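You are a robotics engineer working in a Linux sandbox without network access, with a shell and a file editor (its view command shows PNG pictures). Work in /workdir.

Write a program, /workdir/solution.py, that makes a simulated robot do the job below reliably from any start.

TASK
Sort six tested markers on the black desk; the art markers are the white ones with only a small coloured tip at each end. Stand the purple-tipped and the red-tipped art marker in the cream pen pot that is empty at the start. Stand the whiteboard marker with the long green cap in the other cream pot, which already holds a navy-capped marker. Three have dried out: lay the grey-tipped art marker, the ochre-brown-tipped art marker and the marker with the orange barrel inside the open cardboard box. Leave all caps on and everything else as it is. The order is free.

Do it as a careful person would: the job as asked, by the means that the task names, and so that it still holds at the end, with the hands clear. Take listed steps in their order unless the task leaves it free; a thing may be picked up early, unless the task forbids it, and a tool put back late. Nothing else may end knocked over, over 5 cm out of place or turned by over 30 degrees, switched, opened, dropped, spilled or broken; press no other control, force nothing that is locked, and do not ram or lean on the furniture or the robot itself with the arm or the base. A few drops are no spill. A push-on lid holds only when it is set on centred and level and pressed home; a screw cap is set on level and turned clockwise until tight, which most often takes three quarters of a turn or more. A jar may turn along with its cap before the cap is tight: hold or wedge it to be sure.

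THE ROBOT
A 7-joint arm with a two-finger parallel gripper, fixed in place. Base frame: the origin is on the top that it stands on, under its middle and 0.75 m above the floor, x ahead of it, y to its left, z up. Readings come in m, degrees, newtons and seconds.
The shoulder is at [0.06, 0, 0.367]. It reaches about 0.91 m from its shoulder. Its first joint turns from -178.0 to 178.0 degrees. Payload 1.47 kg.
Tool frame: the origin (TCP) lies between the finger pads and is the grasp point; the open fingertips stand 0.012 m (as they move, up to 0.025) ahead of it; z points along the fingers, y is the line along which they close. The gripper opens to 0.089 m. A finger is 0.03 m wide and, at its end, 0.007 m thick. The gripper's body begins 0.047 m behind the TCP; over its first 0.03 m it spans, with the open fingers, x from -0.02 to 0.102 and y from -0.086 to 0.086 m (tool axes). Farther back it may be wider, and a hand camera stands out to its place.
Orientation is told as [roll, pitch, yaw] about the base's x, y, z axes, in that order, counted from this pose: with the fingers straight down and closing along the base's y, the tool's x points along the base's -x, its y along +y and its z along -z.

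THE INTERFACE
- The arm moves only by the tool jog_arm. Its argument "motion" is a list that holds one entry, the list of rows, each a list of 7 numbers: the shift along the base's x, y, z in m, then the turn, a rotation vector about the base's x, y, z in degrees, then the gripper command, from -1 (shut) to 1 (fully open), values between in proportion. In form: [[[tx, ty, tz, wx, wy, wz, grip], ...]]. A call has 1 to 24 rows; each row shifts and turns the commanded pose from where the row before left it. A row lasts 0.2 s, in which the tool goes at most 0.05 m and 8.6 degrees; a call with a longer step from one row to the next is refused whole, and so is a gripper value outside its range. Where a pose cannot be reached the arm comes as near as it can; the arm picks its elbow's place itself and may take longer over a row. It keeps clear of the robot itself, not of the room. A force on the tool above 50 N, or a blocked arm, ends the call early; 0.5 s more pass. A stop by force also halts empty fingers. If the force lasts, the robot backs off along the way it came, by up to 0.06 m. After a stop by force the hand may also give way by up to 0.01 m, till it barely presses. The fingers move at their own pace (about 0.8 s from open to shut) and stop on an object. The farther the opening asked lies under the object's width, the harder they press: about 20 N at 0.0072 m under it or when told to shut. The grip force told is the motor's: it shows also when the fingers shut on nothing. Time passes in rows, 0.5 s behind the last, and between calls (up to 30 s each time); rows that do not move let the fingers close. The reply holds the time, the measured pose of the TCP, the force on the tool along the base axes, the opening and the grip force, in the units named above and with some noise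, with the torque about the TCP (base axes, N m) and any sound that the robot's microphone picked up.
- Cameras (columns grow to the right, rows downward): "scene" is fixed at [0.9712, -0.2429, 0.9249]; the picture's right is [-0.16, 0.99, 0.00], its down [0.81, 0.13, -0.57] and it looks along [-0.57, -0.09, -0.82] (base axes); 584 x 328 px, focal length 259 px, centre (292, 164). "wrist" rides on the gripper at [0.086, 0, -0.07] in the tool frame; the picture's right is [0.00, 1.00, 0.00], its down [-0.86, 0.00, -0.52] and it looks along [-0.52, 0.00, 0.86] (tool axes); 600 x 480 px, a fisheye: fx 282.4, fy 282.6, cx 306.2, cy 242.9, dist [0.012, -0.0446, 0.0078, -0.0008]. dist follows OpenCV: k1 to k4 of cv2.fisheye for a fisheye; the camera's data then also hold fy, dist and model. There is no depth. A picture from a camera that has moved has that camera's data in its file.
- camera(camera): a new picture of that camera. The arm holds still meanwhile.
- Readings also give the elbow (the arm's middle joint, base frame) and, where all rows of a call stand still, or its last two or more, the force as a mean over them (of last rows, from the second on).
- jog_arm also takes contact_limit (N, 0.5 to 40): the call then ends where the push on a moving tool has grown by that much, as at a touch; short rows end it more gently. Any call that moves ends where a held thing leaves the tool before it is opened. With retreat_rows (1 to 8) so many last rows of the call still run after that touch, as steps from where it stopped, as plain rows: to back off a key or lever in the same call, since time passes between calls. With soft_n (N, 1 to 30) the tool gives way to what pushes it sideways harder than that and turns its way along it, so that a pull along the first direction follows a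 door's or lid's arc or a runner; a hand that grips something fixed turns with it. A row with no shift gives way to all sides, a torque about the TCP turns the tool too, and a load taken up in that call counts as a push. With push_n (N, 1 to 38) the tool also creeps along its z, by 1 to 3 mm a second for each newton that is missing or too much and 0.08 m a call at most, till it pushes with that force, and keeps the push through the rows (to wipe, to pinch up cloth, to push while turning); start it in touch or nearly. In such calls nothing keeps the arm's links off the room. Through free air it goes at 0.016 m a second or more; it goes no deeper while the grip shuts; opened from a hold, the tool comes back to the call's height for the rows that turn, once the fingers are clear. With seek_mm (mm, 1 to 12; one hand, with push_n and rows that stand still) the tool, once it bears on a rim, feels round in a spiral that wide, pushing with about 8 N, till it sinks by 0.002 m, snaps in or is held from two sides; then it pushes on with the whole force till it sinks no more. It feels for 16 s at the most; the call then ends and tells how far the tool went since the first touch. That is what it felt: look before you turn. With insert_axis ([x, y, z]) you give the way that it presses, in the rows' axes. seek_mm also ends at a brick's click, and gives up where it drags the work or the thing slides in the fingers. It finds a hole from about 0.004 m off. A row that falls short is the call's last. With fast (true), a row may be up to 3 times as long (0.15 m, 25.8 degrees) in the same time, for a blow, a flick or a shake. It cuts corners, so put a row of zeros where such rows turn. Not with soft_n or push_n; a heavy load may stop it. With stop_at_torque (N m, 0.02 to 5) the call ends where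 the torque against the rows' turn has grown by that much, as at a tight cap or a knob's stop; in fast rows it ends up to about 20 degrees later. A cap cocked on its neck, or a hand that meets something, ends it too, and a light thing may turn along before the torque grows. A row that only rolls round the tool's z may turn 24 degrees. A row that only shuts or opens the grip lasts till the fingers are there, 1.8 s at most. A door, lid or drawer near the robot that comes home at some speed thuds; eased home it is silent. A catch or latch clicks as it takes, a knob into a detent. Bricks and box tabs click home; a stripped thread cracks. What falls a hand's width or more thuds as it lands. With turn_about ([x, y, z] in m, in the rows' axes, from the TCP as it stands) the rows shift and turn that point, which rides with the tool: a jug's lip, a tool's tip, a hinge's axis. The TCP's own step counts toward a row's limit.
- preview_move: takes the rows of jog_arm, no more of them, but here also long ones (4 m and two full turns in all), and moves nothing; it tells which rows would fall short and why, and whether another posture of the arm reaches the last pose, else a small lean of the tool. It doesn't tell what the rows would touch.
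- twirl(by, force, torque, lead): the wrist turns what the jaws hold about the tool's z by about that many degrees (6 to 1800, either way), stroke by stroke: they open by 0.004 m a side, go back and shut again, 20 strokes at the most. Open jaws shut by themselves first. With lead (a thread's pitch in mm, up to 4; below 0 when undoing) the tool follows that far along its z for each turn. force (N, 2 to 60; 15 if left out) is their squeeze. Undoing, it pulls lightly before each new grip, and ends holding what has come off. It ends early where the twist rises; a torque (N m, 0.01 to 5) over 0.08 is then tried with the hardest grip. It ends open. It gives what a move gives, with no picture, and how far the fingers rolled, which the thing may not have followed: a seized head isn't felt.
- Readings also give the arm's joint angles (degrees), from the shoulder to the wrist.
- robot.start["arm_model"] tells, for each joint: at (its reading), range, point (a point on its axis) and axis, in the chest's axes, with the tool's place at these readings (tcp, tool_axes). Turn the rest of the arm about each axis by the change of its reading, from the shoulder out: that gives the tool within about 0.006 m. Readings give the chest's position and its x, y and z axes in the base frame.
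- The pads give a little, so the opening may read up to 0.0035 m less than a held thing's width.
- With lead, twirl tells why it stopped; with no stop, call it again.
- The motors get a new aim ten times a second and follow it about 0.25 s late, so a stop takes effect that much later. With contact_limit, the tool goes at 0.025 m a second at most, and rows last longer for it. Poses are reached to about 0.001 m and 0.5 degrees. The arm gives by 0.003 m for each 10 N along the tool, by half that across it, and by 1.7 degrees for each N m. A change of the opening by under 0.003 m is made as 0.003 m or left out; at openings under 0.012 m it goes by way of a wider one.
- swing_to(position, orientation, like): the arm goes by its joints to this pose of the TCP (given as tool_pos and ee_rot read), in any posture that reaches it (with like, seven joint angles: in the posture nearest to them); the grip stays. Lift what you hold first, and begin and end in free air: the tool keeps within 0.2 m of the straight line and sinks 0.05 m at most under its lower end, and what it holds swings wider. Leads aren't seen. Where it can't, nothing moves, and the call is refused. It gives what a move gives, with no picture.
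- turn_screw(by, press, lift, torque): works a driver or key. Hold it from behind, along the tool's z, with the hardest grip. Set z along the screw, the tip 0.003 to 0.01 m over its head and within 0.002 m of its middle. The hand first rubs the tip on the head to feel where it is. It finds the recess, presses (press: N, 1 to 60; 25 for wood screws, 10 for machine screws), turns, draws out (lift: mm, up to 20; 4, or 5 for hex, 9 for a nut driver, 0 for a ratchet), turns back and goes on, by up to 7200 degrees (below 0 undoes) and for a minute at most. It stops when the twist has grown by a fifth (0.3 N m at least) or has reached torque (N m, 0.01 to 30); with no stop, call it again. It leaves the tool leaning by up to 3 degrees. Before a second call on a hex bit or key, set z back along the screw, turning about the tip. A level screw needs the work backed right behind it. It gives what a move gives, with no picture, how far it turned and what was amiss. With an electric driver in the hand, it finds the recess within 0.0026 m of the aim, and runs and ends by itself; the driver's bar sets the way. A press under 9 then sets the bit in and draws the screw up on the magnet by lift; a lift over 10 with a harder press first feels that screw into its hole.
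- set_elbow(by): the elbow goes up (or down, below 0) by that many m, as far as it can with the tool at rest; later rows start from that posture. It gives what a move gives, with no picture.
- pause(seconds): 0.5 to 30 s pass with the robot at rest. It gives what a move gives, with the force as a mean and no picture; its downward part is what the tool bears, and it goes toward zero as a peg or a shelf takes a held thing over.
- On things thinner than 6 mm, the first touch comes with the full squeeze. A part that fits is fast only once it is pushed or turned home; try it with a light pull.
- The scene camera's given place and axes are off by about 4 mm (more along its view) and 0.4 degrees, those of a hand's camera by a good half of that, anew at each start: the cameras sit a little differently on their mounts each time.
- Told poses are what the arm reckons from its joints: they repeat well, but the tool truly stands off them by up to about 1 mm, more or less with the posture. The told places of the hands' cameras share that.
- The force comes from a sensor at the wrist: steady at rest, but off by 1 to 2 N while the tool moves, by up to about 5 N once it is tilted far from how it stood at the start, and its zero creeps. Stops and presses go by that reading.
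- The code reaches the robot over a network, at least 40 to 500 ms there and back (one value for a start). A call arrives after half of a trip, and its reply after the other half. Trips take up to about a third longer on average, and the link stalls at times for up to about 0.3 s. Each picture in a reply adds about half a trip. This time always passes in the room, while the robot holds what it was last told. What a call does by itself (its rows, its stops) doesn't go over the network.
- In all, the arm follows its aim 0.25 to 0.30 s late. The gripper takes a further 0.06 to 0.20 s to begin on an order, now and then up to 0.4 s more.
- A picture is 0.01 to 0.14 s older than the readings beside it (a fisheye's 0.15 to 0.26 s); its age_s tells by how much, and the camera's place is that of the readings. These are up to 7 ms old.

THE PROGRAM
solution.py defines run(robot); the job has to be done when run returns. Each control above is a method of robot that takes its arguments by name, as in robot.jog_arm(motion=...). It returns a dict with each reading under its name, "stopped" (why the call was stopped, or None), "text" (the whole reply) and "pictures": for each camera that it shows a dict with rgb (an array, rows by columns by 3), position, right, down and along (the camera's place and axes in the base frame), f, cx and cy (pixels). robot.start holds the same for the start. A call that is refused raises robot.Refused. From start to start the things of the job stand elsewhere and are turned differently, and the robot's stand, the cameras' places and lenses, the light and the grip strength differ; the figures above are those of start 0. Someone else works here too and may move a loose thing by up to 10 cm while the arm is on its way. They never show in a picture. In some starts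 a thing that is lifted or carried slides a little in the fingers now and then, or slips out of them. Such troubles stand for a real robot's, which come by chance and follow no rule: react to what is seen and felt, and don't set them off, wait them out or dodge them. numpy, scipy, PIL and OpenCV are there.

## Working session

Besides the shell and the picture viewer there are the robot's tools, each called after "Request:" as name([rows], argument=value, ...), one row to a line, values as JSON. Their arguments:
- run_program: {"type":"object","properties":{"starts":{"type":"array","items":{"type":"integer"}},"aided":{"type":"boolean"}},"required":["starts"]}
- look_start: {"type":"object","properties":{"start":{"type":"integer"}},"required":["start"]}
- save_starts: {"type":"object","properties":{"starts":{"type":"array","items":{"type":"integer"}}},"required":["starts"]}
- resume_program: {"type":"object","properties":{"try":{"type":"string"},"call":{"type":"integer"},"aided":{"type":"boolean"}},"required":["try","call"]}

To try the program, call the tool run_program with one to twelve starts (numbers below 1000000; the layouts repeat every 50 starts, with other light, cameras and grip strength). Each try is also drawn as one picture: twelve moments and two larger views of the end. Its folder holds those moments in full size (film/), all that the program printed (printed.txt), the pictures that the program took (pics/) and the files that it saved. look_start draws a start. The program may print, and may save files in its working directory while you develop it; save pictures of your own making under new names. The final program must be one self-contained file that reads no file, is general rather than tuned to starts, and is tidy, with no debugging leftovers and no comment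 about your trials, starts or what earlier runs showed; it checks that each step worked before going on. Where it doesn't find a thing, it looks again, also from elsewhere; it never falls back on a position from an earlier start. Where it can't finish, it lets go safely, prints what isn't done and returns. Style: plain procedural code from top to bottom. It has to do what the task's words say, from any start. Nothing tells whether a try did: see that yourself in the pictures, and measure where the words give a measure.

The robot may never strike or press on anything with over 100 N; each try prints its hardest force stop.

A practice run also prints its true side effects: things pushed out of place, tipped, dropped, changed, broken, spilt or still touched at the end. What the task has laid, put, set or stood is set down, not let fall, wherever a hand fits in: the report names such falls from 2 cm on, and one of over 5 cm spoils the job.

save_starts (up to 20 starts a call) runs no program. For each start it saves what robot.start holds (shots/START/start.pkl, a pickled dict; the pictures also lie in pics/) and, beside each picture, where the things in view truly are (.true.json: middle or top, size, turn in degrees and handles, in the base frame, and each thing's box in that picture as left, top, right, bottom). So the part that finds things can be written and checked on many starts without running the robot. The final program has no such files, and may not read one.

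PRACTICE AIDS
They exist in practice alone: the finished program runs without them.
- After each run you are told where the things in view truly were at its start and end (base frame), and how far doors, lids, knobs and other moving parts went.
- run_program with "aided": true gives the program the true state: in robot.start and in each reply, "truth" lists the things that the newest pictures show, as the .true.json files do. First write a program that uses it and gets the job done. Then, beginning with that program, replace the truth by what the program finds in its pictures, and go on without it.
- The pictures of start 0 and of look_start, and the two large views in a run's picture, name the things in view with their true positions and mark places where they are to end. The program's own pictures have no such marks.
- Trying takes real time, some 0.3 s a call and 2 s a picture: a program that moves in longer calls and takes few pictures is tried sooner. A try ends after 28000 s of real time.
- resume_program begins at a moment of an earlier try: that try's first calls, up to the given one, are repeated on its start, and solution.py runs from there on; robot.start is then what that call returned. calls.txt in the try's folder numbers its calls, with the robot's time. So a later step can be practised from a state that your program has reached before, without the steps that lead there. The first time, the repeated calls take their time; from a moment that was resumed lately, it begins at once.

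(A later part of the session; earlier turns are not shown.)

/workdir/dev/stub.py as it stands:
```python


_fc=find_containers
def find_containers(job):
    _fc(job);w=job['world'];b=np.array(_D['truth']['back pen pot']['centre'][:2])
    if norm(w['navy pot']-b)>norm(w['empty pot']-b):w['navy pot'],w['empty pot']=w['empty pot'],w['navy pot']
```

```bash
cd /workdir; ls runs; ls runs/008_start2; wc -l dev/parts/*; cat dev/build.sh; cat dev/wrap.py; cat dev/show.py
```

```text
002_start1
004_start2
005_start2
006_start2
007_start2
008_start13
008_start2
calls.txt
film
film.png
log.pkl
pics
printed.txt
solution.py
  110 dev/parts/0_head.py
  223 dev/parts/1_see.py
  108 dev/parts/2_find.py
  138 dev/parts/3_arm.py
  206 dev/parts/4_plan.py
  102 dev/parts/5_move.py
  159 dev/parts/6_know.py
  142 dev/parts/7_job.py
 1188 total
cd /workdir; cat dev/parts/*.py > dev/sol.py
case "$1" in
 dev) cat dev/sol.py dev/wrap.py > solution.py;;
 stub) cat dev/sol.py dev/stub.py dev/wrap.py > solution.py;;
 final) cp dev/sol.py solution.py;;
esac


# ================= development wrapper (not part of the final program)
import pickle as _pk, time as _time, copy as _copy, traceback as _tb
np.set_printoptions(precision=3, suppress=True, linewidth=220)
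_KEY={'purple':'purple-tipped art marker','red':'red-tipped art marker','brown':'brown-tipped art marker','grey':'grey-tipped art marker','green':'green-capped Fernsteep whiteboard marker','orange':'orange permanent marker','empty pot':'front pen pot','navy pot':'back pen pot','box':'cardboard box'}
_D={'log':[],'truth':{},'stack':[],'job':None}
class _Robot:
    def __init__(s,r): s.r=r;s.start=r.start;s.Refused=r.Refused;s.n=0;s.note(r.start)
    def note(s,x):
        for t in x.get('truth') or []:
            if 'centre' in t:_D['truth'][t['name']]=t
    def __getattr__(s,k):
        def call(**kw):
            s.n+=1
            try: x=getattr(s.r,k)(**kw)
            except s.Refused as e: _p('REFUSED',k,str(e)[:300]);raise
            s.note(x);job=_D['job']
            if k=='camera':
                _D['log'].append(dict(call=s.n,stack=list(_D['stack']),picture=x['pictures'][kw['camera']],truth=x.get('truth'),job=_copy.deepcopy({a:({c:d for c,d in b.items() if c!='pictures'} if a=='reading' else b) for a,b in job.items() if a!='robot'})))
                _p('picture',len(_D['log'])-1,kw['camera'])
            elif k=='swing_to':
                d=np.array(x['joint angles'])-kw['like']
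                _p('swing',np.array(x['tool_pos']),np.round(x['joint angles']),'w %.4f'%x['gripper_width'],'OFF %s'%np.round(d) if np.abs(d).max()>12 else '','STOP '+x['stopped'][:70] if x['stopped'] else '')
            elif k=='jog_arm':
                _p('jog',np.array(x['tool_pos']),np.round(x['joint angles']),'w %.4f'%x['gripper_width'],'F',np.array(x['wrist_force']),'STOP '+x['stopped'][:70] if x['stopped'] else '','REACH' if 'reach' in x['text'] else '')
            elif k=='preview_move' and 'fall short' in x['text']:_p('PREVIEW',x['text'][:400])
            if k!='camera':
                for l in x['text'].split('\n'):
                    if 'sound' in l or 'heard' in l or 'thud' in l:_p('SOUND',l)
            return x
        return call
def _p(*a):
    j=_D['job'];print('%3d %5.1f'%(j['robot'].n,j['reading']['clock']) if j else '',' '*len(_D['stack']),*a)
def _short(v):
    if isinstance(v,dict):return '.'
    if isinstance(v,np.ndarray):return str(np.round(v,3).tolist()) if v.size<8 else 'arr'
    if isinstance(v,(tuple,list)):return '('+', '.join(_short(x) for x in v)+')'
    if isinstance(v,float):return '%.3f'%v
    return str(v)
def _err(job,n):
    t=_D['truth'].get(_KEY.get(n))
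    if not t or n not in job['world']:return ''
    w=job['world'][n];c=np.array(t['centre'])
    if n in MARKERS:
        if job['held']==n:w=carried(*tool_pose(job),job['in hand'])
        a=unit(w[1]-w[0]);m=w.mean(0)-a*{'green':0.005,'orange':0.0028}.get(n,0)
        return 'ERR mm %s yaw %.1f tilt %.0f/%s'%(np.round(1e3*(m-c),1),(np.degrees(np.arctan2(a[1],a[0]))-t['yaw'])%180-90,np.degrees(np.arccos(a[2])),t['tilt'])
    return 'ERR mm %s'%np.round(1e3*(w[:2]-c[:2]),1)+(' yaw %.1f'%((np.degrees(w[2])-t['yaw']+90)%180-90) if n=='box' else '')
def _wrap(fname,enter):
    f=globals()[fname]
    def g(*a,**k):
        if isinstance(a[0],dict) and 'robot' in a[0]:_D['job']=a[0]
        names=[x for x in a if isinstance(x,str)]
        if enter:_p('>',fname,*names)
        _D['stack'].append((fname,*names))
        try:r=f(*a,**k)
        finally:_D['stack'].pop()
        e=''
        if fname.startswith('note_'):e=_err(_D['job'],names[0] if names else _D['job']['held'])
        if fname in('marker_in','held_in'):_D['score']='%.2f'%r[1]
        elif fname=='containers_in':_D['score']=' '.join('%.2f'%c for _,c in r[:2])
        elif fname!='look_at':_p('<',fname,*names,_short(r),_D.pop('score','') if fname.startswith('note_') else '',e,_short(_D['job']['in hand']*1e3) if fname=='note_held' else '')
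        return r
    globals()[fname]=g
for _n in 'find_containers find_markers check_inside hover_over rake_in pick_up put_down put_back lower_onto sort_marker look_at'.split():_wrap(_n,True)
for _n in 'note_container note_marker note_held note_cap note_inside plan_grip plan_rest plan_rake marker_in held_in standing_in containers_in'.split():
    if _n in globals():_wrap(_n,False)
_run=run
def run(robot):
    t0=_time.time()
    try:_run(_Robot(robot))
    except Exception:print('CRASH',_tb.format_exc())
    finally:
        _pk.dump(_D['log'],open('log.pkl','wb'));print('cpu %.0f real %.0f'%(_time.process_time(),_time.time()-t0))
import sys,pickle,glob,cv2,numpy as np
def log(run): return pickle.load(open(glob.glob(f'/workdir/runs/{int(run):03d}_*/log.pkl')[0],'rb'))
def sheet(ims,out='/workdir/view/a.png',cols=4,scale=0.8):
    ims=[cv2.resize(cv2.copyMakeBorder(i,0,max(0,480-i.shape[0]),0,max(0,600-i.shape[1]),0),None,fx=scale,fy=scale,interpolation=cv2.INTER_AREA) for i in ims]
    while len(ims)%cols: ims.append(np.zeros_like(ims[0]))
    cv2.imwrite(out,np.vstack([np.hstack(ims[k:k+cols]) for k in range(0,len(ims),cols)])[:,:,::-1])
def label(im,t):
    im=im.copy();cv2.putText(im,t,(5,20),0,0.6,(255,255,0),2);return im
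if __name__=='__main__':
    ims=[];C={}
    for a in sys.argv[1:]:
        if ':' in a: r,a=a.split(':');L=C.setdefault(r,None) or log(r);C[r]=L
        e=L[int(a)];ims.append(label(e['picture']['rgb'],r+':'+a+' '+' '.join(e['stack'][-1])))
    sheet(ims,cols=3 if len(ims)<=6 else 4,scale=1 if len(ims)<=6 else 0.8)
```

```bash
cd /workdir; cat dev/parts/0_head.py dev/parts/1_see.py
```

```text
"""Sort six markers on a desk into two pen pots and a cardboard box.

Things are found by fitting their known shapes to the camera pictures. Grips, set-down poses and
paths are searched with a model of the arm and the hand. Lengths are in metres and angles in
radians, in the base frame unless a name says otherwise. The desk top is the plane z = 0.
"""
import cv2
import numpy as np
from scipy.spatial import ConvexHull
from scipy.spatial.transform import Rotation

# ---------------------------------------------------------------- the things of the job

GOALS = {'purple': 'empty pot', 'red': 'empty pot', 'green': 'navy pot',
         'grey': 'box', 'brown': 'box', 'orange': 'box'}
POTS = ('empty pot', 'navy pot')

# A marker is kept as its two ends, the capped one last. 'body' is the stretch of the barrel and
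# 'tips' are the coloured stretches, measured from the first end; 'hue' is the colour of the tips.
ART = {'length': 0.151, 'radius': 0.0073, 'barrel': 'white', 'body': (0.006, 0.145),
       'tips': ((0.001, 0.004), (0.147, 0.150))}
MARKERS = {
    'purple': dict(ART, hue=(0.25, -0.50)),
    'red': dict(ART, hue=(1.05, 0.00)),
    'brown': dict(ART, hue=(0.25, 0.40)),
    'grey': dict(ART, hue=(0.00, 0.00)),
    'green': {'length': 0.132, 'radius': 0.008, 'barrel': 'white', 'body': (0.008, 0.098),
              'tips': ((0.002, 0.006), (0.103, 0.112), (0.118, 0.128)), 'hue': (-0.68, 0.50)},
    'orange': {'length': 0.147, 'radius': 0.008, 'barrel': 'orange', 'body': (0.008, 0.117),
               'tips': ((0.003, 0.004), (0.124, 0.128), (0.134, 0.140)), 'hue': (0.00, 0.00)},
    'navy': {'length': 0.142, 'radius': 0.0085, 'barrel': 'white', 'body': (0.008, 0.105),
             'tips': ((0.002, 0.006), (0.110, 0.120), (0.126, 0.138)), 'hue': (0.00, -1.10)},
}

POT_HEIGHT, POT_FLOOR, POT_TOP_RADIUS, POT_FOOT_RADIUS = 0.113, 0.004, 0.0435, 0.0385
BOX_HALF, BOX_HEIGHT, BOX_FLOOR, BOX_WALL = np.array([0.0875, 0.0525]), 0.045, 0.003, 0.003

UP = np.array([0.0, 0.0, 1.0])
RANDOM = np.random.default_rng(0)


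# ---------------------------------------------------------------- small helpers

def dot(a, b):
    return np.einsum('...i,...i->...', a, b)


def norm(v):
    return np.sqrt(dot(v, v))


def unit(v):
    return v / (norm(v)[..., None] + 1e-12)


def vector(x, y, z):
    return np.stack(np.broadcast_arrays(x, y, z), -1)


def level(yaw):
    """The horizontal unit vector with this heading."""
    return vector(np.cos(yaw), np.sin(yaw), 0.0)


def ramp(x, zero, one):
    return np.clip((x - zero) / (one - zero), 0, 1)


def frame(first, second):
    """Orthonormal axes (as columns) that keep the first direction and come closest to the second."""
    third = unit(np.cross(first, second))
    return np.stack(np.broadcast_arrays(first, np.cross(third, first), third), -1)


def carried(position, axes, points):
    """Points given in the tool frame, in the base frame."""
    return position[..., None, :] + points @ np.swapaxes(axes, -1, -2)


def shortfall(room, wanted):
    """A cost that is 0 with the wanted room to spare, 1 with half of it and 16 with none."""
    lack = 2 * np.maximum(1 - room / wanted, 0)
    return np.minimum(lack ** 4, 32 * lack)


def search(cost, low, high, count=400, rounds=10, seeds=None):
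    """Minimise a vectorised cost within bounds by resampling ever closer round the best trials."""
    low, high = np.asarray(low, float), np.asarray(high, float)
    trials = RANDOM.uniform(low, high, (2 * count, len(low)))
    if seeds is not None:
        trials = np.vstack([np.clip(seeds, low, high), trials])
    costs = cost(trials)
    for spread in np.geomspace(0.15, 0.008, rounds):
        best = np.argsort(costs)[:max(count // 20, 4)]
        steps = RANDOM.normal(size=(count, len(low))) * RANDOM.uniform(0.2, 1, (count, 1))
        fresh = np.clip(trials[RANDOM.choice(best, count)] + spread * (high - low) * steps, low, high)
        trials, costs = np.vstack([trials[best], fresh]), np.concatenate([costs[best], cost(fresh)])
    return trials[np.argmin(costs)], costs.min()


def polish(score, poses, spans):
    """Improve many poses at once, one coordinate after the other, in ever finer steps."""
    for share in (1, 0.4, 0.15, 0.05):
        for step in share * np.diag(spans)[np.nonzero(spans)]:
            trials = poses[:, None] + np.linspace(-1, 1, 11)[:, None] * step
            scores = score(trials.reshape(-1, len(spans))).reshape(len(poses), -1)
            poses = trials[np.arange(len(poses)), scores.argmax(1)]
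    return poses, scores.max(1)


# ---------------------------------------------------------------- pictures

def white_of(picture):
    """The colour that white things have in this camera."""
    pixels = picture['rgb'].reshape(-1, 3).astype(float)
    least, most = pixels.min(1), pixels.max(1)
    neutral = (most < 250) & (most - least < 0.25 * most)
    bright = np.percentile(least[neutral], 97)
    white = np.median(pixels[neutral & (least > 0.75 * bright)], 0)
    return white * bright / white.mean()


def hue_of(rgb):
    """Red over green and green over blue, relative to the brightness."""
    return -np.diff(rgb, axis=-1) / (rgb.mean(-1, keepdims=True) + 0.05)


def make_view(picture, white, balls=()):
    """A picture with one map per material; glare and what the hand or these balls hide are NaN."""
    raw = picture['rgb']
    rgb = cv2.GaussianBlur(raw.astype(np.float32), (0, 0), 0.6) / white.astype(np.float32)
    hue = hue_of(cv2.GaussianBlur(rgb, (0, 0), 0.8))
    glare = cv2.morphologyEx((raw.min(2) > 240).astype(np.uint8), cv2.MORPH_OPEN, np.ones((4, 4)))
    blind = cv2.dilate(glare, np.ones((5, 5)))
    for centre, radius in balls:
        cv2.circle(blind, np.rint(pixels_of(picture, centre)).astype(int).tolist(), int(radius / pixel_size(picture, centre)), 1, -1)
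    blind = blind > 0
    if 'dist' in picture:
        rows, columns = np.indices(blind.shape)
        blind |= (rows > 418) | (np.hypot(columns - picture['cx'], rows - picture['cy']) > 295)
    rgb[blind] = np.nan
    light, red, yellow = rgb.mean(2), hue[..., 0], hue[..., 1]
    cream = ramp(yellow, 0.03, 0.08) * ramp(yellow, 0.30, 0.22) * ramp(red, 0.17, 0.11) * ramp(red, -0.03, 0.02)
    card = ramp(yellow, 0.13, 0.22) * ramp(red, 0.12, 0.20) * ramp(red, 0.60, 0.45)
    return dict(picture, rgb=rgb, light=light, yellow=yellow, white=np.minimum(rgb.min(2), 1.1),
                orange=np.clip(rgb[..., 0] - 1.6 * rgb[..., 2], 0, 1) * ramp(yellow, 0.1, 0.3) * 2,
                cream=cream * ramp(light, 0.15, 0.45), card=card * ramp(light, 0.08, 0.25))


def pixels_of(view, points):
    """Where points lie in the picture, as columns and rows."""
    rays = points - view['position']
    x, y, z = rays @ view['right'], rays @ view['down'], rays @ view['along']
    if 'dist' in view:
        off = np.hypot(x, y) + 1e-9
        angle = np.minimum(np.arctan2(off, z), 1.3)
        scale = angle * np.polyval([*view['dist'][::-1], 1], angle ** 2) / off
    else:
        scale = 1 / np.maximum(z, 0.01)
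    return view['cx'] + view['f'] * x * scale, view['cy'] + view.get('fy', view['f']) * y * scale


def sample(view, key, points):
    """The values of a map where the points appear."""
    columns, rows = (c.reshape(len(points), -1).astype(np.float32) for c in pixels_of(view, points))
    values = cv2.remap(view[key], columns, rows, cv2.INTER_LINEAR, borderValue=(np.nan,) * 4)
    return values.reshape(points.shape[:-1] + view[key].shape[2:])


def seen_mean(values, share=0.6):
    """The mean of each trial's visible samples, lowered when less than that share is visible."""
    values = values.reshape(len(values), -1)
    return np.nansum(values, 1) / np.maximum(np.isfinite(values).sum(1), share * values.shape[1])


def pixel_size(view, points):
    return norm(points - view['position']) / view['f']


def edge_step(view, key, points, outward, wide):
    """How much a map falls across an outline, taken both closely and more widely."""
    near = 1.2 * pixel_size(view, points)[..., None]
    steps = [sample(view, key, points - d * outward) - sample(view, key, points + d * outward)
             for d in (near, np.maximum(wide, 1.5 * near))]
    return (steps[0] + steps[1]) / 2


# ---------------------------------------------------------------- how well a shape fits a view

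def pot_score(view, places):
    """How well a pot fits at these places: cream inside its dark rim, and cream up to its outline."""
    foot = vector(places[:, 0], places[:, 1], 0.0)[:, None]
    outward = level(np.arange(24) * np.pi / 12)
    rim = foot + POT_TOP_RADIUS * outward + (POT_HEIGHT - 0.003) * UP
    across = unit(np.cross(np.cross(UP, outward), rim - view['position']))
    across *= np.sign(dot(across, outward))[..., None]
    inside = rim - (0.004 + 1.2 * pixel_size(view, rim))[..., None] * across
    darker = 1 - sample(view, 'light', rim) / (sample(view, 'light', inside) + 0.03)
    ring = seen_mean(ramp(darker, 0, 0.7) * ramp(sample(view, 'cream', inside), 0.05, 0.5), 0.5)

    to_camera = view['position'] - foot
    facing = np.arctan2(to_camera[..., 1], to_camera[..., 0])
    taper = (POT_TOP_RADIUS - POT_FOOT_RADIUS) / POT_HEIGHT
    limb = np.arccos(np.minimum((POT_FOOT_RADIUS + taper * view['position'][2]) / (norm(to_camera[..., :2]) + 1e-6), 1))
    steps = np.linspace(-1, 1, 14)
    outward = level(facing + np.hstack([0.8 * limb * steps[::2], limb * np.sign(steps), np.pi + (np.pi - limb) * steps]))
    heights = np.hstack([np.full(7, 0.002), 0.1 * np.abs(steps), np.full(14, POT_HEIGHT - 0.004)])
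    radii = POT_FOOT_RADIUS + taper * heights - 0.0015 * (heights > 0.105)
    edges = edge_step(view, 'cream', foot + radii[:, None] * outward + heights[:, None] * UP, outward, 0.006)
    side_shown = ramp(limb[:, 0], 0.5, 1.1)
    outline = (side_shown * seen_mean(edges[:, :21], 0.4) + 0.7 * seen_mean(edges[:, 21:], 0.4)) / (side_shown + 0.7)
    return np.sqrt(np.maximum(outline, 0) * (0.1 + 0.9 * ring))


def box_points(poses, local):
    """Points given in the box's own frame, for each pose (x, y, yaw)."""
    long, across = level(poses[:, 2])[:, None], level(poses[:, 2] + np.pi / 2)[:, None]
    middle = vector(poses[:, 0], poses[:, 1], 0.0)[:, None]
    return middle + local[..., :1] * long + local[..., 1:2] * across + local[..., 2:] * UP


def box_score(view, poses):
    """Cardboard inside the outline of the box and none outside."""
    long, short = np.linspace(-0.85, 0.85, 7), np.linspace(-0.75, 0.75, 5)
    local = np.vstack([vector(long, side, 0.0) for side in (-1, 1)] + [vector(side, short, 0.0) for side in (-1, 1)])
    foot = box_points(poses, local * [*BOX_HALF, 0])
    outward = box_points(poses * [0, 0, 1], np.trunc(local))
    from_outside = dot(view['position'] - foot, outward) > 0
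    outline = foot + np.where(from_outside, 0, BOX_HEIGHT)[..., None] * UP
    edges = seen_mean(edge_step(view, 'card', outline, outward, 0.008), 0.5)
    filled = seen_mean(sample(view, 'card', box_points(poses, local * [0.05, 0.02, 0] + BOX_HEIGHT * UP)), 0.3)
    return edges * ramp(filled, 0.1, 0.45)


def marker_score(view, name, ends):
    """How well a marker's barrel fits between these ends: its flanks and where it stops."""
    kind = MARKERS[name]
    key, radius, (first, last) = kind['barrel'], kind['radius'], kind['body']
    along = unit(ends[:, 1] - ends[:, 0])[:, None]
    axis = ends[:, :1] + np.append(np.linspace(first + 0.004, last - 0.004, 12), [first, last])[:, None] * along
    side = unit(np.cross(along, axis - view['position']))
    barrel = sample(view, key, axis[:, :12])
    scale = np.maximum(seen_mean(barrel, 0.3), 0.3)[:, None] / 2
    flanks = [edge_step(view, key, axis[:, :12] + 0.9 * radius * s, s, 0.003) for s in (side[:, :12], -side[:, :12])]
    skin = axis[:, 12:] + radius * np.cross(along, side[:, 12:])
    stops = edge_step(view, key, skin, along * [[-1], [1]], 0.004)
    outline = 0.65 * seen_mean(np.tanh(np.hstack(flanks) / scale)) + 0.35 * seen_mean(np.tanh(stops / scale), 0.7)
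    return seen_mean(ramp(barrel, 0.15, 0.35)) * outline


def tip_hues(view, name, ends):
    """The hues found at three places on each coloured stretch of a marker."""
    kind = MARKERS[name]
    along = unit(ends[:, 1] - ends[:, 0])[:, None]
    axis = ends[:, :1] + np.concatenate([np.linspace(*stretch, 3) for stretch in kind['tips']])[:, None] * along
    facing = np.cross(along, unit(np.cross(along, axis - view['position'])))
    return hue_of(sample(view, 'rgb', axis + 0.5 * kind['radius'] * facing)).reshape(len(ends), -1, 3, 2)


def hue_match(name, hues):
    """How far hues are those of a marker's tips, from 0 to 1. Blur may have paled them."""
    wanted = np.array(MARKERS[name]['hue'])
    if not wanted.any():
        return ramp(norm(hues), 0.20, 0.11)
    return ramp(norm(hues) / norm(wanted), 0.2, 0.5) * ramp(dot(unit(hues), unit(wanted)), 0.80, 0.93)


def tip_score(view, name, ends):
    """How well the colour of a marker's tips is found at these ends."""
    hues = tip_hues(view, name, ends)
    strongest = np.take_along_axis(hues, np.nan_to_num(norm(hues)).argmax(2)[..., None, None], 2)
    return seen_mean(hue_match(name, strongest), 0.7)


def round_about(view, points, toward, radius):
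    """Five points on the half circle round each point that faces this way in the picture."""
    axes = frame(unit(points - view['position']), toward + 0.001 * view['right'])
    turns = np.linspace(-1.5, 1.5, 5)[:, None]
    return points + radius * (np.cos(turns) * axes[..., 1] + np.sin(turns) * axes[..., 2])


def standing_score(view, name, foot, top):
    """How well a marker fits in a pot, seen from above: a coloured top, and a barrel paler than the pot."""
    radius, along = MARKERS[name]['radius'], unit(top - foot)[:, None]
    head = top[:, None] - 0.002 * along
    on, over, beyond = (seen_mean(hue_match(name, hue_of(sample(view, 'rgb', round_about(view, head, along, size * radius)))))
                        for size in (-0.55, 0.55, 1.4))
    axis = foot[:, None] + np.linspace(0.008, 0.095, 10)[:, None] * along
    side = unit(np.cross(along + 0.001 * view['right'], axis - view['position']))
    flanks = seen_mean(np.hstack([edge_step(view, 'pale', axis + radius * s, s, 0.004) for s in (side, -side)]))
    past_foot = seen_mean(sample(view, 'pale', round_about(view, foot[:, None], -along, 1.4 * radius)))
    barrel = 0.4 * flanks + 0.35 * seen_mean(sample(view, 'pale', axis)) + 0.25 * (1 - past_foot)
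    return ((on + over) / 2 - 0.6 * beyond) * (0.4 + 0.6 * barrel)


def lying(name, poses, floor):
    """The ends of a marker at each pose: x, y, heading, shift along it, and pitch with one end on the floor."""
    x, y, heading, shift, pitch = poses.T
    half, radius = MARKERS[name]['length'] / 2, MARKERS[name]['radius']
    middle = vector(x, y, floor + radius + half * np.abs(np.sin(pitch))) + shift[:, None] * level(heading)
    along = np.cos(pitch)[:, None] * level(heading) + np.sin(pitch)[:, None] * UP
    return middle[:, None] + along[:, None] * [[-half], [half]]


def turned_round(name, ends):
    """The ends that a marker would have with its barrel in the same place but its cap on the other side."""
    barrel_middle = ends[0] + np.mean(MARKERS[name]['body']) * unit(ends[1] - ends[0])
    return 2 * barrel_middle - ends


def bars_in(view, key, middle, span, count):
    """Poses (x, y, yaw) of the clearest marker-wide bars of a map, seen from above."""
    step = 0.002
    ticks = np.arange(-span, span, step)
    top = np.nan_to_num(sample(view, key, vector(middle[0] + ticks, middle[1] + ticks[:, None], 0.008)))
    size, centre = top.shape, ((len(ticks) - 1) / 2,) * 2
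    yaws, strengths = np.arange(0, np.pi, np.pi / 36), []
    for yaw in yaws:
        turn = cv2.getRotationMatrix2D(centre, np.degrees(yaw), 1)
        lines = cv2.blur(cv2.warpAffine(top, turn, size), (45, 1))
        core, gaps = cv2.blur(lines, (1, 3)), cv2.erode(lines, np.ones((4, 1)))
        bar = core - np.maximum(np.roll(gaps, 5, 0), np.roll(gaps, -5, 0))
        strengths.append(cv2.warpAffine(bar, turn, size, flags=cv2.WARP_INVERSE_MAP | cv2.INTER_LINEAR))
    strength, heading, bars = np.max(strengths, 0), yaws[np.argmax(strengths, 0)], []
    while len(bars) < count and strength.max() > 0.05:
        row, column = np.unravel_index(strength.argmax(), size)
        yaw = heading[row, column]
        bars.append([middle[0] + ticks[column], middle[1] + ticks[row], yaw])
        reach = np.array([np.cos(yaw), np.sin(yaw)]) * 0.06 / step
        cv2.line(strength, *(np.rint([column, row] + s * reach).astype(int).tolist() for s in (-1, 1)), 0, 7)
    return np.reshape(bars, (-1, 3))
```

```bash
cd /workdir; cat dev/parts/2_find.py dev/parts/3_arm.py
```

```text
# ---------------------------------------------------------------- finding things in a view

def places_showing(view, key, middle, span, height, share):
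    """The points of a grid on the desk above which this map is strong enough."""
    grid = middle[:2] + np.mgrid[-span:span:0.008, -span:span:0.008].reshape(2, -1).T
    ring = vector(grid[:, 0], grid[:, 1], height)[:, None] + 0.022 * level(np.arange(6.0))
    return grid[np.concatenate([seen_mean(sample(view, key, part), 0.3) for part in np.array_split(ring, 4)]) > share]


def best_fits(score, poses, spans, count, apart):
    """The best few of these poses, each polished and with its score, the best first."""
    if not len(poses):
        return []
    scores = np.concatenate([score(part) for part in np.array_split(poses, len(poses) // 4000 + 1)])
    seeds = []
    for _ in range(count):
        seeds.append(poses[scores.argmax()])
        scores[norm(poses[:, :2] - seeds[-1][:2]) < apart] = -1
    fits = []
    for pose, value in sorted(zip(*polish(score, np.array(seeds), spans)), key=lambda fit: -fit[1]):
        if all(norm(pose[:2] - other[:2]) > apart for other, _ in fits):
            fits.append((pose, value))
    return fits


def pots_in(view, middle, span):
    places = places_showing(view, 'cream', middle, span, 0.1, 0.15)
    return best_fits(lambda trials: pot_score(view, trials), places, [0.01, 0.01], 5, 0.08)


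def boxes_in(view, middle, span):
    places = places_showing(view, 'card', middle, span, 0.04, 0.4)
    poses = np.vstack([np.c_[places, np.full(len(places), yaw)] for yaw in np.arange(18) * np.pi / 18])
    return best_fits(lambda trials: box_score(view, trials), poses, [0.01, 0.01, 0.12], 3, 0.1)


def marker_in(view, name, middle, span, floor=0.0, pitches=(0.0,)):
    """The ends of the best match for a marker lying round about the middle, and its score."""
    bars = bars_in(view, MARKERS[name]['barrel'], middle, span, int(120 * span))
    if not len(bars):
        return None, 0.0

    def score(poses):
        return marker_score(view, name, lying(name, poses, floor)) - 0.3 * np.abs(poses[:, 4])

    shifts = np.arange(-0.06, 0.061, 0.003)
    seeds = np.array([[[x, y, yaw + half, shift, pitch] for shift in shifts]
                      for x, y, yaw in bars for half in (0, np.pi) for pitch in pitches])
    scores = score(seeds.reshape(-1, 5)).reshape(len(seeds), -1)
    seeds = seeds[np.arange(len(seeds)), scores.argmax(1)][np.argsort(-scores.max(1))[:24]]
    poses, scores = polish(score, seeds, [0.003, 0.003, 0.06, 0.005, 0.0])
    ends = lying(name, poses, floor)
    scores = scores * tip_score(view, name, ends)
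    return ends[scores.argmax()], scores.max()


def held_in(view, name, position, axes, expected):
    """Where a held marker is in the tool frame, allowing that it has slid and turned between the pads."""
    along = unit(expected[1] - expected[0])
    pivot = expected[0] + dot([0, 0, 0.018] - expected[0], along) * along

    def ends_for(changes):
        slide, turn, sink, aside = changes.T
        ends = expected - pivot + slide[:, None, None] * along
        ends = ends @ Rotation.from_rotvec(np.outer(turn, [0, -1, 0])).as_matrix()
        return ends + pivot + sink[:, None, None] * np.cross(along, [0, 1, 0]) + aside[:, None, None] * [0, 1, 0]

    def cost(changes):
        ends = carried(position, axes, ends_for(changes))
        return (0.08 * norm(changes / [0.03, 0.3, 0.006, 0.01])
                - marker_score(view, name, ends) - 0.3 * tip_score(view, name, ends))

    bounds = np.array([0.04, 0.6, 0.005, 0.003])
    change, value = search(cost, -bounds, bounds, seeds=RANDOM.normal(size=(200, 4)) * bounds * [0.1, 0.1, 0.2, 0.5])
    return ends_for(change[None])[0] - [0, change[3], 0], -value


def cap_in_front(view, ends):
    """Whether black goes on beyond the front of a held orange barrel; None unless cardboard lies behind it."""
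    along = unit(ends[1] - ends[0]) * np.sign(dot(ends[0] - ends[1], view['down']))
    first, last = MARKERS['orange']['body']
    middle = (ends + turned_round('orange', ends)).mean(0) / 2
    stretch = middle + ((last - first) / 2 + np.linspace(0.016, 0.024, 5))[:, None] * along
    on, left, right = (seen_mean(sample(view, 'card', (stretch + aside * view['right'])[None]))[0] for aside in (0, -0.012, 0.012))
    if on > 0.6:
        return False
    return True if on < 0.25 and min(left, right) > 0.6 else None


def standing_in(view, name, pot):
    """The foot and the top of a marker that stands in a pot, upright or leaning on the rim, and its score."""
    lining = np.append(pot, 0.06) + 0.035 * level(np.arange(40.0))
    cream = max(np.median(np.nan_to_num(sample(view, 'yellow', lining))), 0.06)
    view = dict(view, pale=ramp(view['yellow'], 0.95 * cream, 0.5 * cream) * ramp(view['light'], 0.08, 0.2))

    def ends_for(trials):
        foot = vector(*(pot + trials[:, :2]).T, POT_FLOOR + 0.002)
        return foot, foot + MARKERS[name]['length'] * unit(vector(*(trials[:, 2:] - trials[:, :2]).T, POT_HEIGHT))

    def cost(trials):
        through_wall = np.maximum(norm(trials[:, :2]) - 0.031, 0) + np.maximum(norm(trials[:, 2:]) - 0.037, 0)
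        unsupported = np.minimum(norm(trials[:, 2:] - trials[:, :2]), np.abs(norm(trials[:, 2:]) - 0.034))
        return 30 * through_wall + 4 * unsupported - standing_score(view, name, *ends_for(trials))

    best, value = search(cost, np.full(4, -0.038), np.full(4, 0.038), count=1000)
    return np.vstack(ends_for(best[None])), -value


# ---------------------------------------------------------------- the arm and the room it needs

SHOULDER = np.array([0.06, 0.0, 0.367])
UPPER_ARM, FOREARM, HAND = np.array([[0.0525, 0, 0.293], [-0.0775, 0, 0.3425], [-0.076, 0, 0.2468]])
LOWEST_JOINTS, HIGHEST_JOINTS = np.radians([[-175, -116, -175, 0, -175, -80, -175], [175, 118, 175, 176, 175, 125, 175]])
CAMERA_PLACE, CAMERA_PITCH = np.array([0.086, 0.0, -0.07]), np.radians(31)
WIDE_OPEN, PICK_OPENING, FINGER_REACH, FINGER_HALF, FINGER_THICK = 0.089, 0.032, 0.025, 0.015, 0.007

# Balls that cover a finger (behind its tip, off its face, radius) and the hand (x, y, z, radius).
FINGER_BALLS = np.array([[0.0035, 0.0035, 0.0035], [0.009, 0.0035, 0.0035], [0.017, 0.007, 0.007], [0.027, 0.007, 0.007],
                         [0.037, 0.007, 0.007], [0.050, 0.013, 0.009], [0.061, 0.024, 0.010], [0.072, 0.040, 0.013]])
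HAND_BALLS = np.array([[0, y, z, r] for y in (-0.028, 0, 0.028) for z, r in ((-0.073, 0.033), (-0.10, 0.038), (-0.135, 0.042))]
                      + [[0.093, 0, -0.082, 0.029], [0.062, 0, -0.108, 0.018], [-0.043, 0, -0.102, 0.030],
                         [0, 0, -0.18, 0.05], [0, 0, -0.225, 0.056], [0, 0, -0.27, 0.056]])


def chain_of(joints):
    """The elbow, the wrist, the TCP and the tool's axes for each set of joint angles."""
    upper = Rotation.from_euler('ZYZ', joints[:, :3])
    fore = upper * Rotation.from_euler('Y', joints[:, 3:4])
    hand = fore * Rotation.from_euler('ZY', joints[:, 4:6])
    elbow = SHOULDER + upper.apply(UPPER_ARM)
    wrist = elbow + fore.apply(FOREARM)
    return elbow, wrist, wrist + hand.apply(HAND), (hand * Rotation.from_euler('Z', joints[:, 6:] + np.pi)).as_matrix()


def angle_about(axis, start, end):
    return np.arctan2(dot(axis, np.cross(start, end)), dot(start, end))


def joints_for(position, axes):
    """The easiest elbow-up posture for each tool pose, and how strained it is."""
    fingers = axes[:, None, :, 2]
    flange = position[:, None] - HAND[2] * fingers
    sides = frame(fingers, SHOULDER - flange)
    swivel = np.radians([0, 3, -3, 7, -7, 12, -12, 20, -20, 32, -32, 48, -48, 70, -70, 95, -95, 125, -125, 160, -160, 180])
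    offset = np.cos(swivel)[:, None] * sides[..., 1] + np.sin(swivel)[:, None] * sides[..., 2]
    wrist_axis, span = np.cross(fingers, offset), flange - HAND[0] * offset - SHOULDER
    upper, fore, stretch = norm(UPPER_ARM), norm(FOREARM), norm(span)
    lift = np.arccos(np.clip((upper ** 2 + stretch ** 2 - fore ** 2) / (2 * upper * stretch), -1, 1))
    dip = np.arccos(np.clip((fore ** 2 + stretch ** 2 - upper ** 2) / (2 * fore * stretch), -1, 1))
    upper_angle = (lift + np.arctan(UPPER_ARM[0] / UPPER_ARM[2]))[..., None]
    fore_angle = (dip - np.arctan(FOREARM[0] / FOREARM[2]))[..., None]
    line, toward, aside = np.moveaxis(frame(unit(span), wrist_axis), -1, 0)
    lean = -(dot(line, wrist_axis) / dot(toward, wrist_axis))[..., None] / np.tan(fore_angle)
    under = np.clip(lean, -1, 1) * toward - np.sqrt(np.maximum(1 - lean ** 2, 0)) * aside * np.sign(aside[..., 2:])
    upper_axis = np.cos(upper_angle) * line - np.sin(upper_angle) * under
    fore_axis = np.cos(fore_angle) * line + np.sin(fore_angle) * under
    elbow_axis = np.cross(line, under)
    shoulder_axis = unit(np.cross(UP, upper_axis))
    shoulder_axis *= np.sign(dot(shoulder_axis, elbow_axis))[..., None]
    joints = np.stack([angle_about(UP, np.array([0.0, 1.0, 0.0]), shoulder_axis),
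                       angle_about(shoulder_axis, UP, upper_axis),
                       angle_about(upper_axis, shoulder_axis, elbow_axis),
                       (upper_angle + fore_angle)[..., 0],
                       angle_about(fore_axis, elbow_axis, wrist_axis),
                       angle_about(wrist_axis, fore_axis, fingers),
                       angle_about(fingers, -wrist_axis, axes[:, None, :, 1])], -1)
    elbow = SHOULDER + upper * (np.cos(lift)[..., None] * line - np.sin(lift)[..., None] * under)
    strain = (shortfall(upper + fore + 0.002 - stretch, 0.012) + shortfall(1 - np.abs(lean[..., 0]), 0.05)
              + shortfall(np.minimum(joints - LOWEST_JOINTS, HIGHEST_JOINTS - joints), 0.3).sum(-1)
              + shortfall(elbow[..., 0] - 0.03, 0.04) + 0.5 * (1 + under[..., 2])
              + 0.15 * (joints[..., 2] ** 2 + joints[..., 4] ** 2))
    best = np.arange(len(joints)), strain.argmin(1)
    return joints[best], strain[best]


def arm_balls(joints, opening):
    """Centres and radii of balls that cover the fingers, the hand and the forearm."""
    elbow, wrist, position, axes = chain_of(joints)
    behind, off, radius = FINGER_BALLS.T
    fingers = [np.c_[x * (FINGER_HALF - radius), y * (opening / 2 + off), FINGER_REACH - behind, radius]
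               for x in (-1, 0, 1) for y in (-1, 1)]
    balls = np.vstack(fingers + [HAND_BALLS])
    forearm = wrist[:, None] + np.linspace(0, 1, 5)[:, None] * (elbow - wrist)[:, None]
    return np.hstack([carried(position, axes, balls[:, :3]), forearm]), np.append(balls[:, 3], np.full(5, 0.065))


def marker_balls(name, ends):
    radius = MARKERS[name]['radius']
    stations = np.linspace(radius, MARKERS[name]['length'] - radius, 13)[:, None]
    return ends[..., :1, :] + stations * unit(ends[..., 1:, :] - ends[..., :1, :]), radius


def outside(*excesses):
    """The signed distance from a solid, from how far a point lies beyond each of its bounds."""
    return np.sqrt(sum(np.maximum(e, 0) ** 2 for e in excesses)) + np.minimum(np.max(excesses, 0), 0)


def distance_to(name, place, points):
    """How far points are from the walls of a pot or of the box, or from a marker."""
    if name in POTS:
        wall = np.interp(points[..., 2], [0, POT_HEIGHT], [POT_FOOT_RADIUS, POT_TOP_RADIUS])
        return outside(np.abs(norm(points[..., :2] - place) - wall) - 0.002, points[..., 2] - POT_HEIGHT)
    if name == 'box':
        local = np.abs((points - [*place[:2], 0]) @ frame(level(place[2]), UP))[..., ::2] - BOX_HALF + BOX_WALL / 2
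        return outside(np.abs(outside(local[..., 0], local[..., 1])) - BOX_WALL / 2, points[..., 2] - BOX_HEIGHT)
    along = unit(place[1] - place[0])
    stations = np.clip(dot(points - place[0], along), 0.004, MARKERS[name]['length'] - 0.004)
    return norm(points - place[0] - stations[..., None] * along) - MARKERS[name]['radius']


def room_for(world, centres, radii, ignore=None):
    """The least gap between each trial's balls and the robot's stand or the things on the desk."""
    x, y, z = np.moveaxis(centres, -1, 0)
    gaps = np.minimum(outside(np.abs(x) - 0.145, np.abs(y - 0.04) - 0.175, z - 0.105), np.hypot(x + 0.085, y - 0.16) - 0.035)
    low = z - radii < 0.22
    for name, place in world.items():
        near = low & (norm(centres[..., :2] - middle_of(place)[:2]) - radii < 0.16)
        if name != ignore and near.any():
            gaps[near] = np.minimum(gaps[near], distance_to(name, place, centres[near]))
    return (gaps - radii).min(-1)


def middle_of(place):
    """The point on the desk under the middle of a thing."""
    return np.append(np.atleast_2d(place)[:, :2].mean(0), 0.0)


def crowding(job, centres, radii, margin, floor=0.0, ignore=None):
    """A cost for an arm that comes too near to things, the desk, its own column or the unseen room."""
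    heights = centres[..., 2] - radii
    fingers = radii < 0.015
    column = outside(norm(centres[:, :-4, :2] - SHOULDER[:2]) - 0.075, centres[:, :-4, 2] - 0.45) - radii[:-4]
    beyond = (centres[:, ~fingers, :2] @ job['fence'][:, :2].T + job['fence'][:, 2]).max(-1) + radii[~fingers]
    return (shortfall(room_for(job['world'], centres, radii, ignore), margin)
            + shortfall(heights[:, fingers].min(1) - floor + 0.002, margin / 2)
            + shortfall(heights[:, ~fingers].min(1) - 0.015, 0.02)
            + shortfall(column.min(1), 0.03) + shortfall(0.24 - beyond.max(1), 0.05))


def fence_round(points):
    """The edges of the area that these points span. The arm keeps close to it, away from walls."""
    corners = np.array(points)[:, None, :2] + 0.001 * level(np.arange(8) * np.pi / 4)[:, :2]
    normals = level(np.arange(16) * np.pi / 8)[:, :2]
    return np.c_[normals, -(corners.reshape(-1, 2) @ normals.T).max(0)]
```

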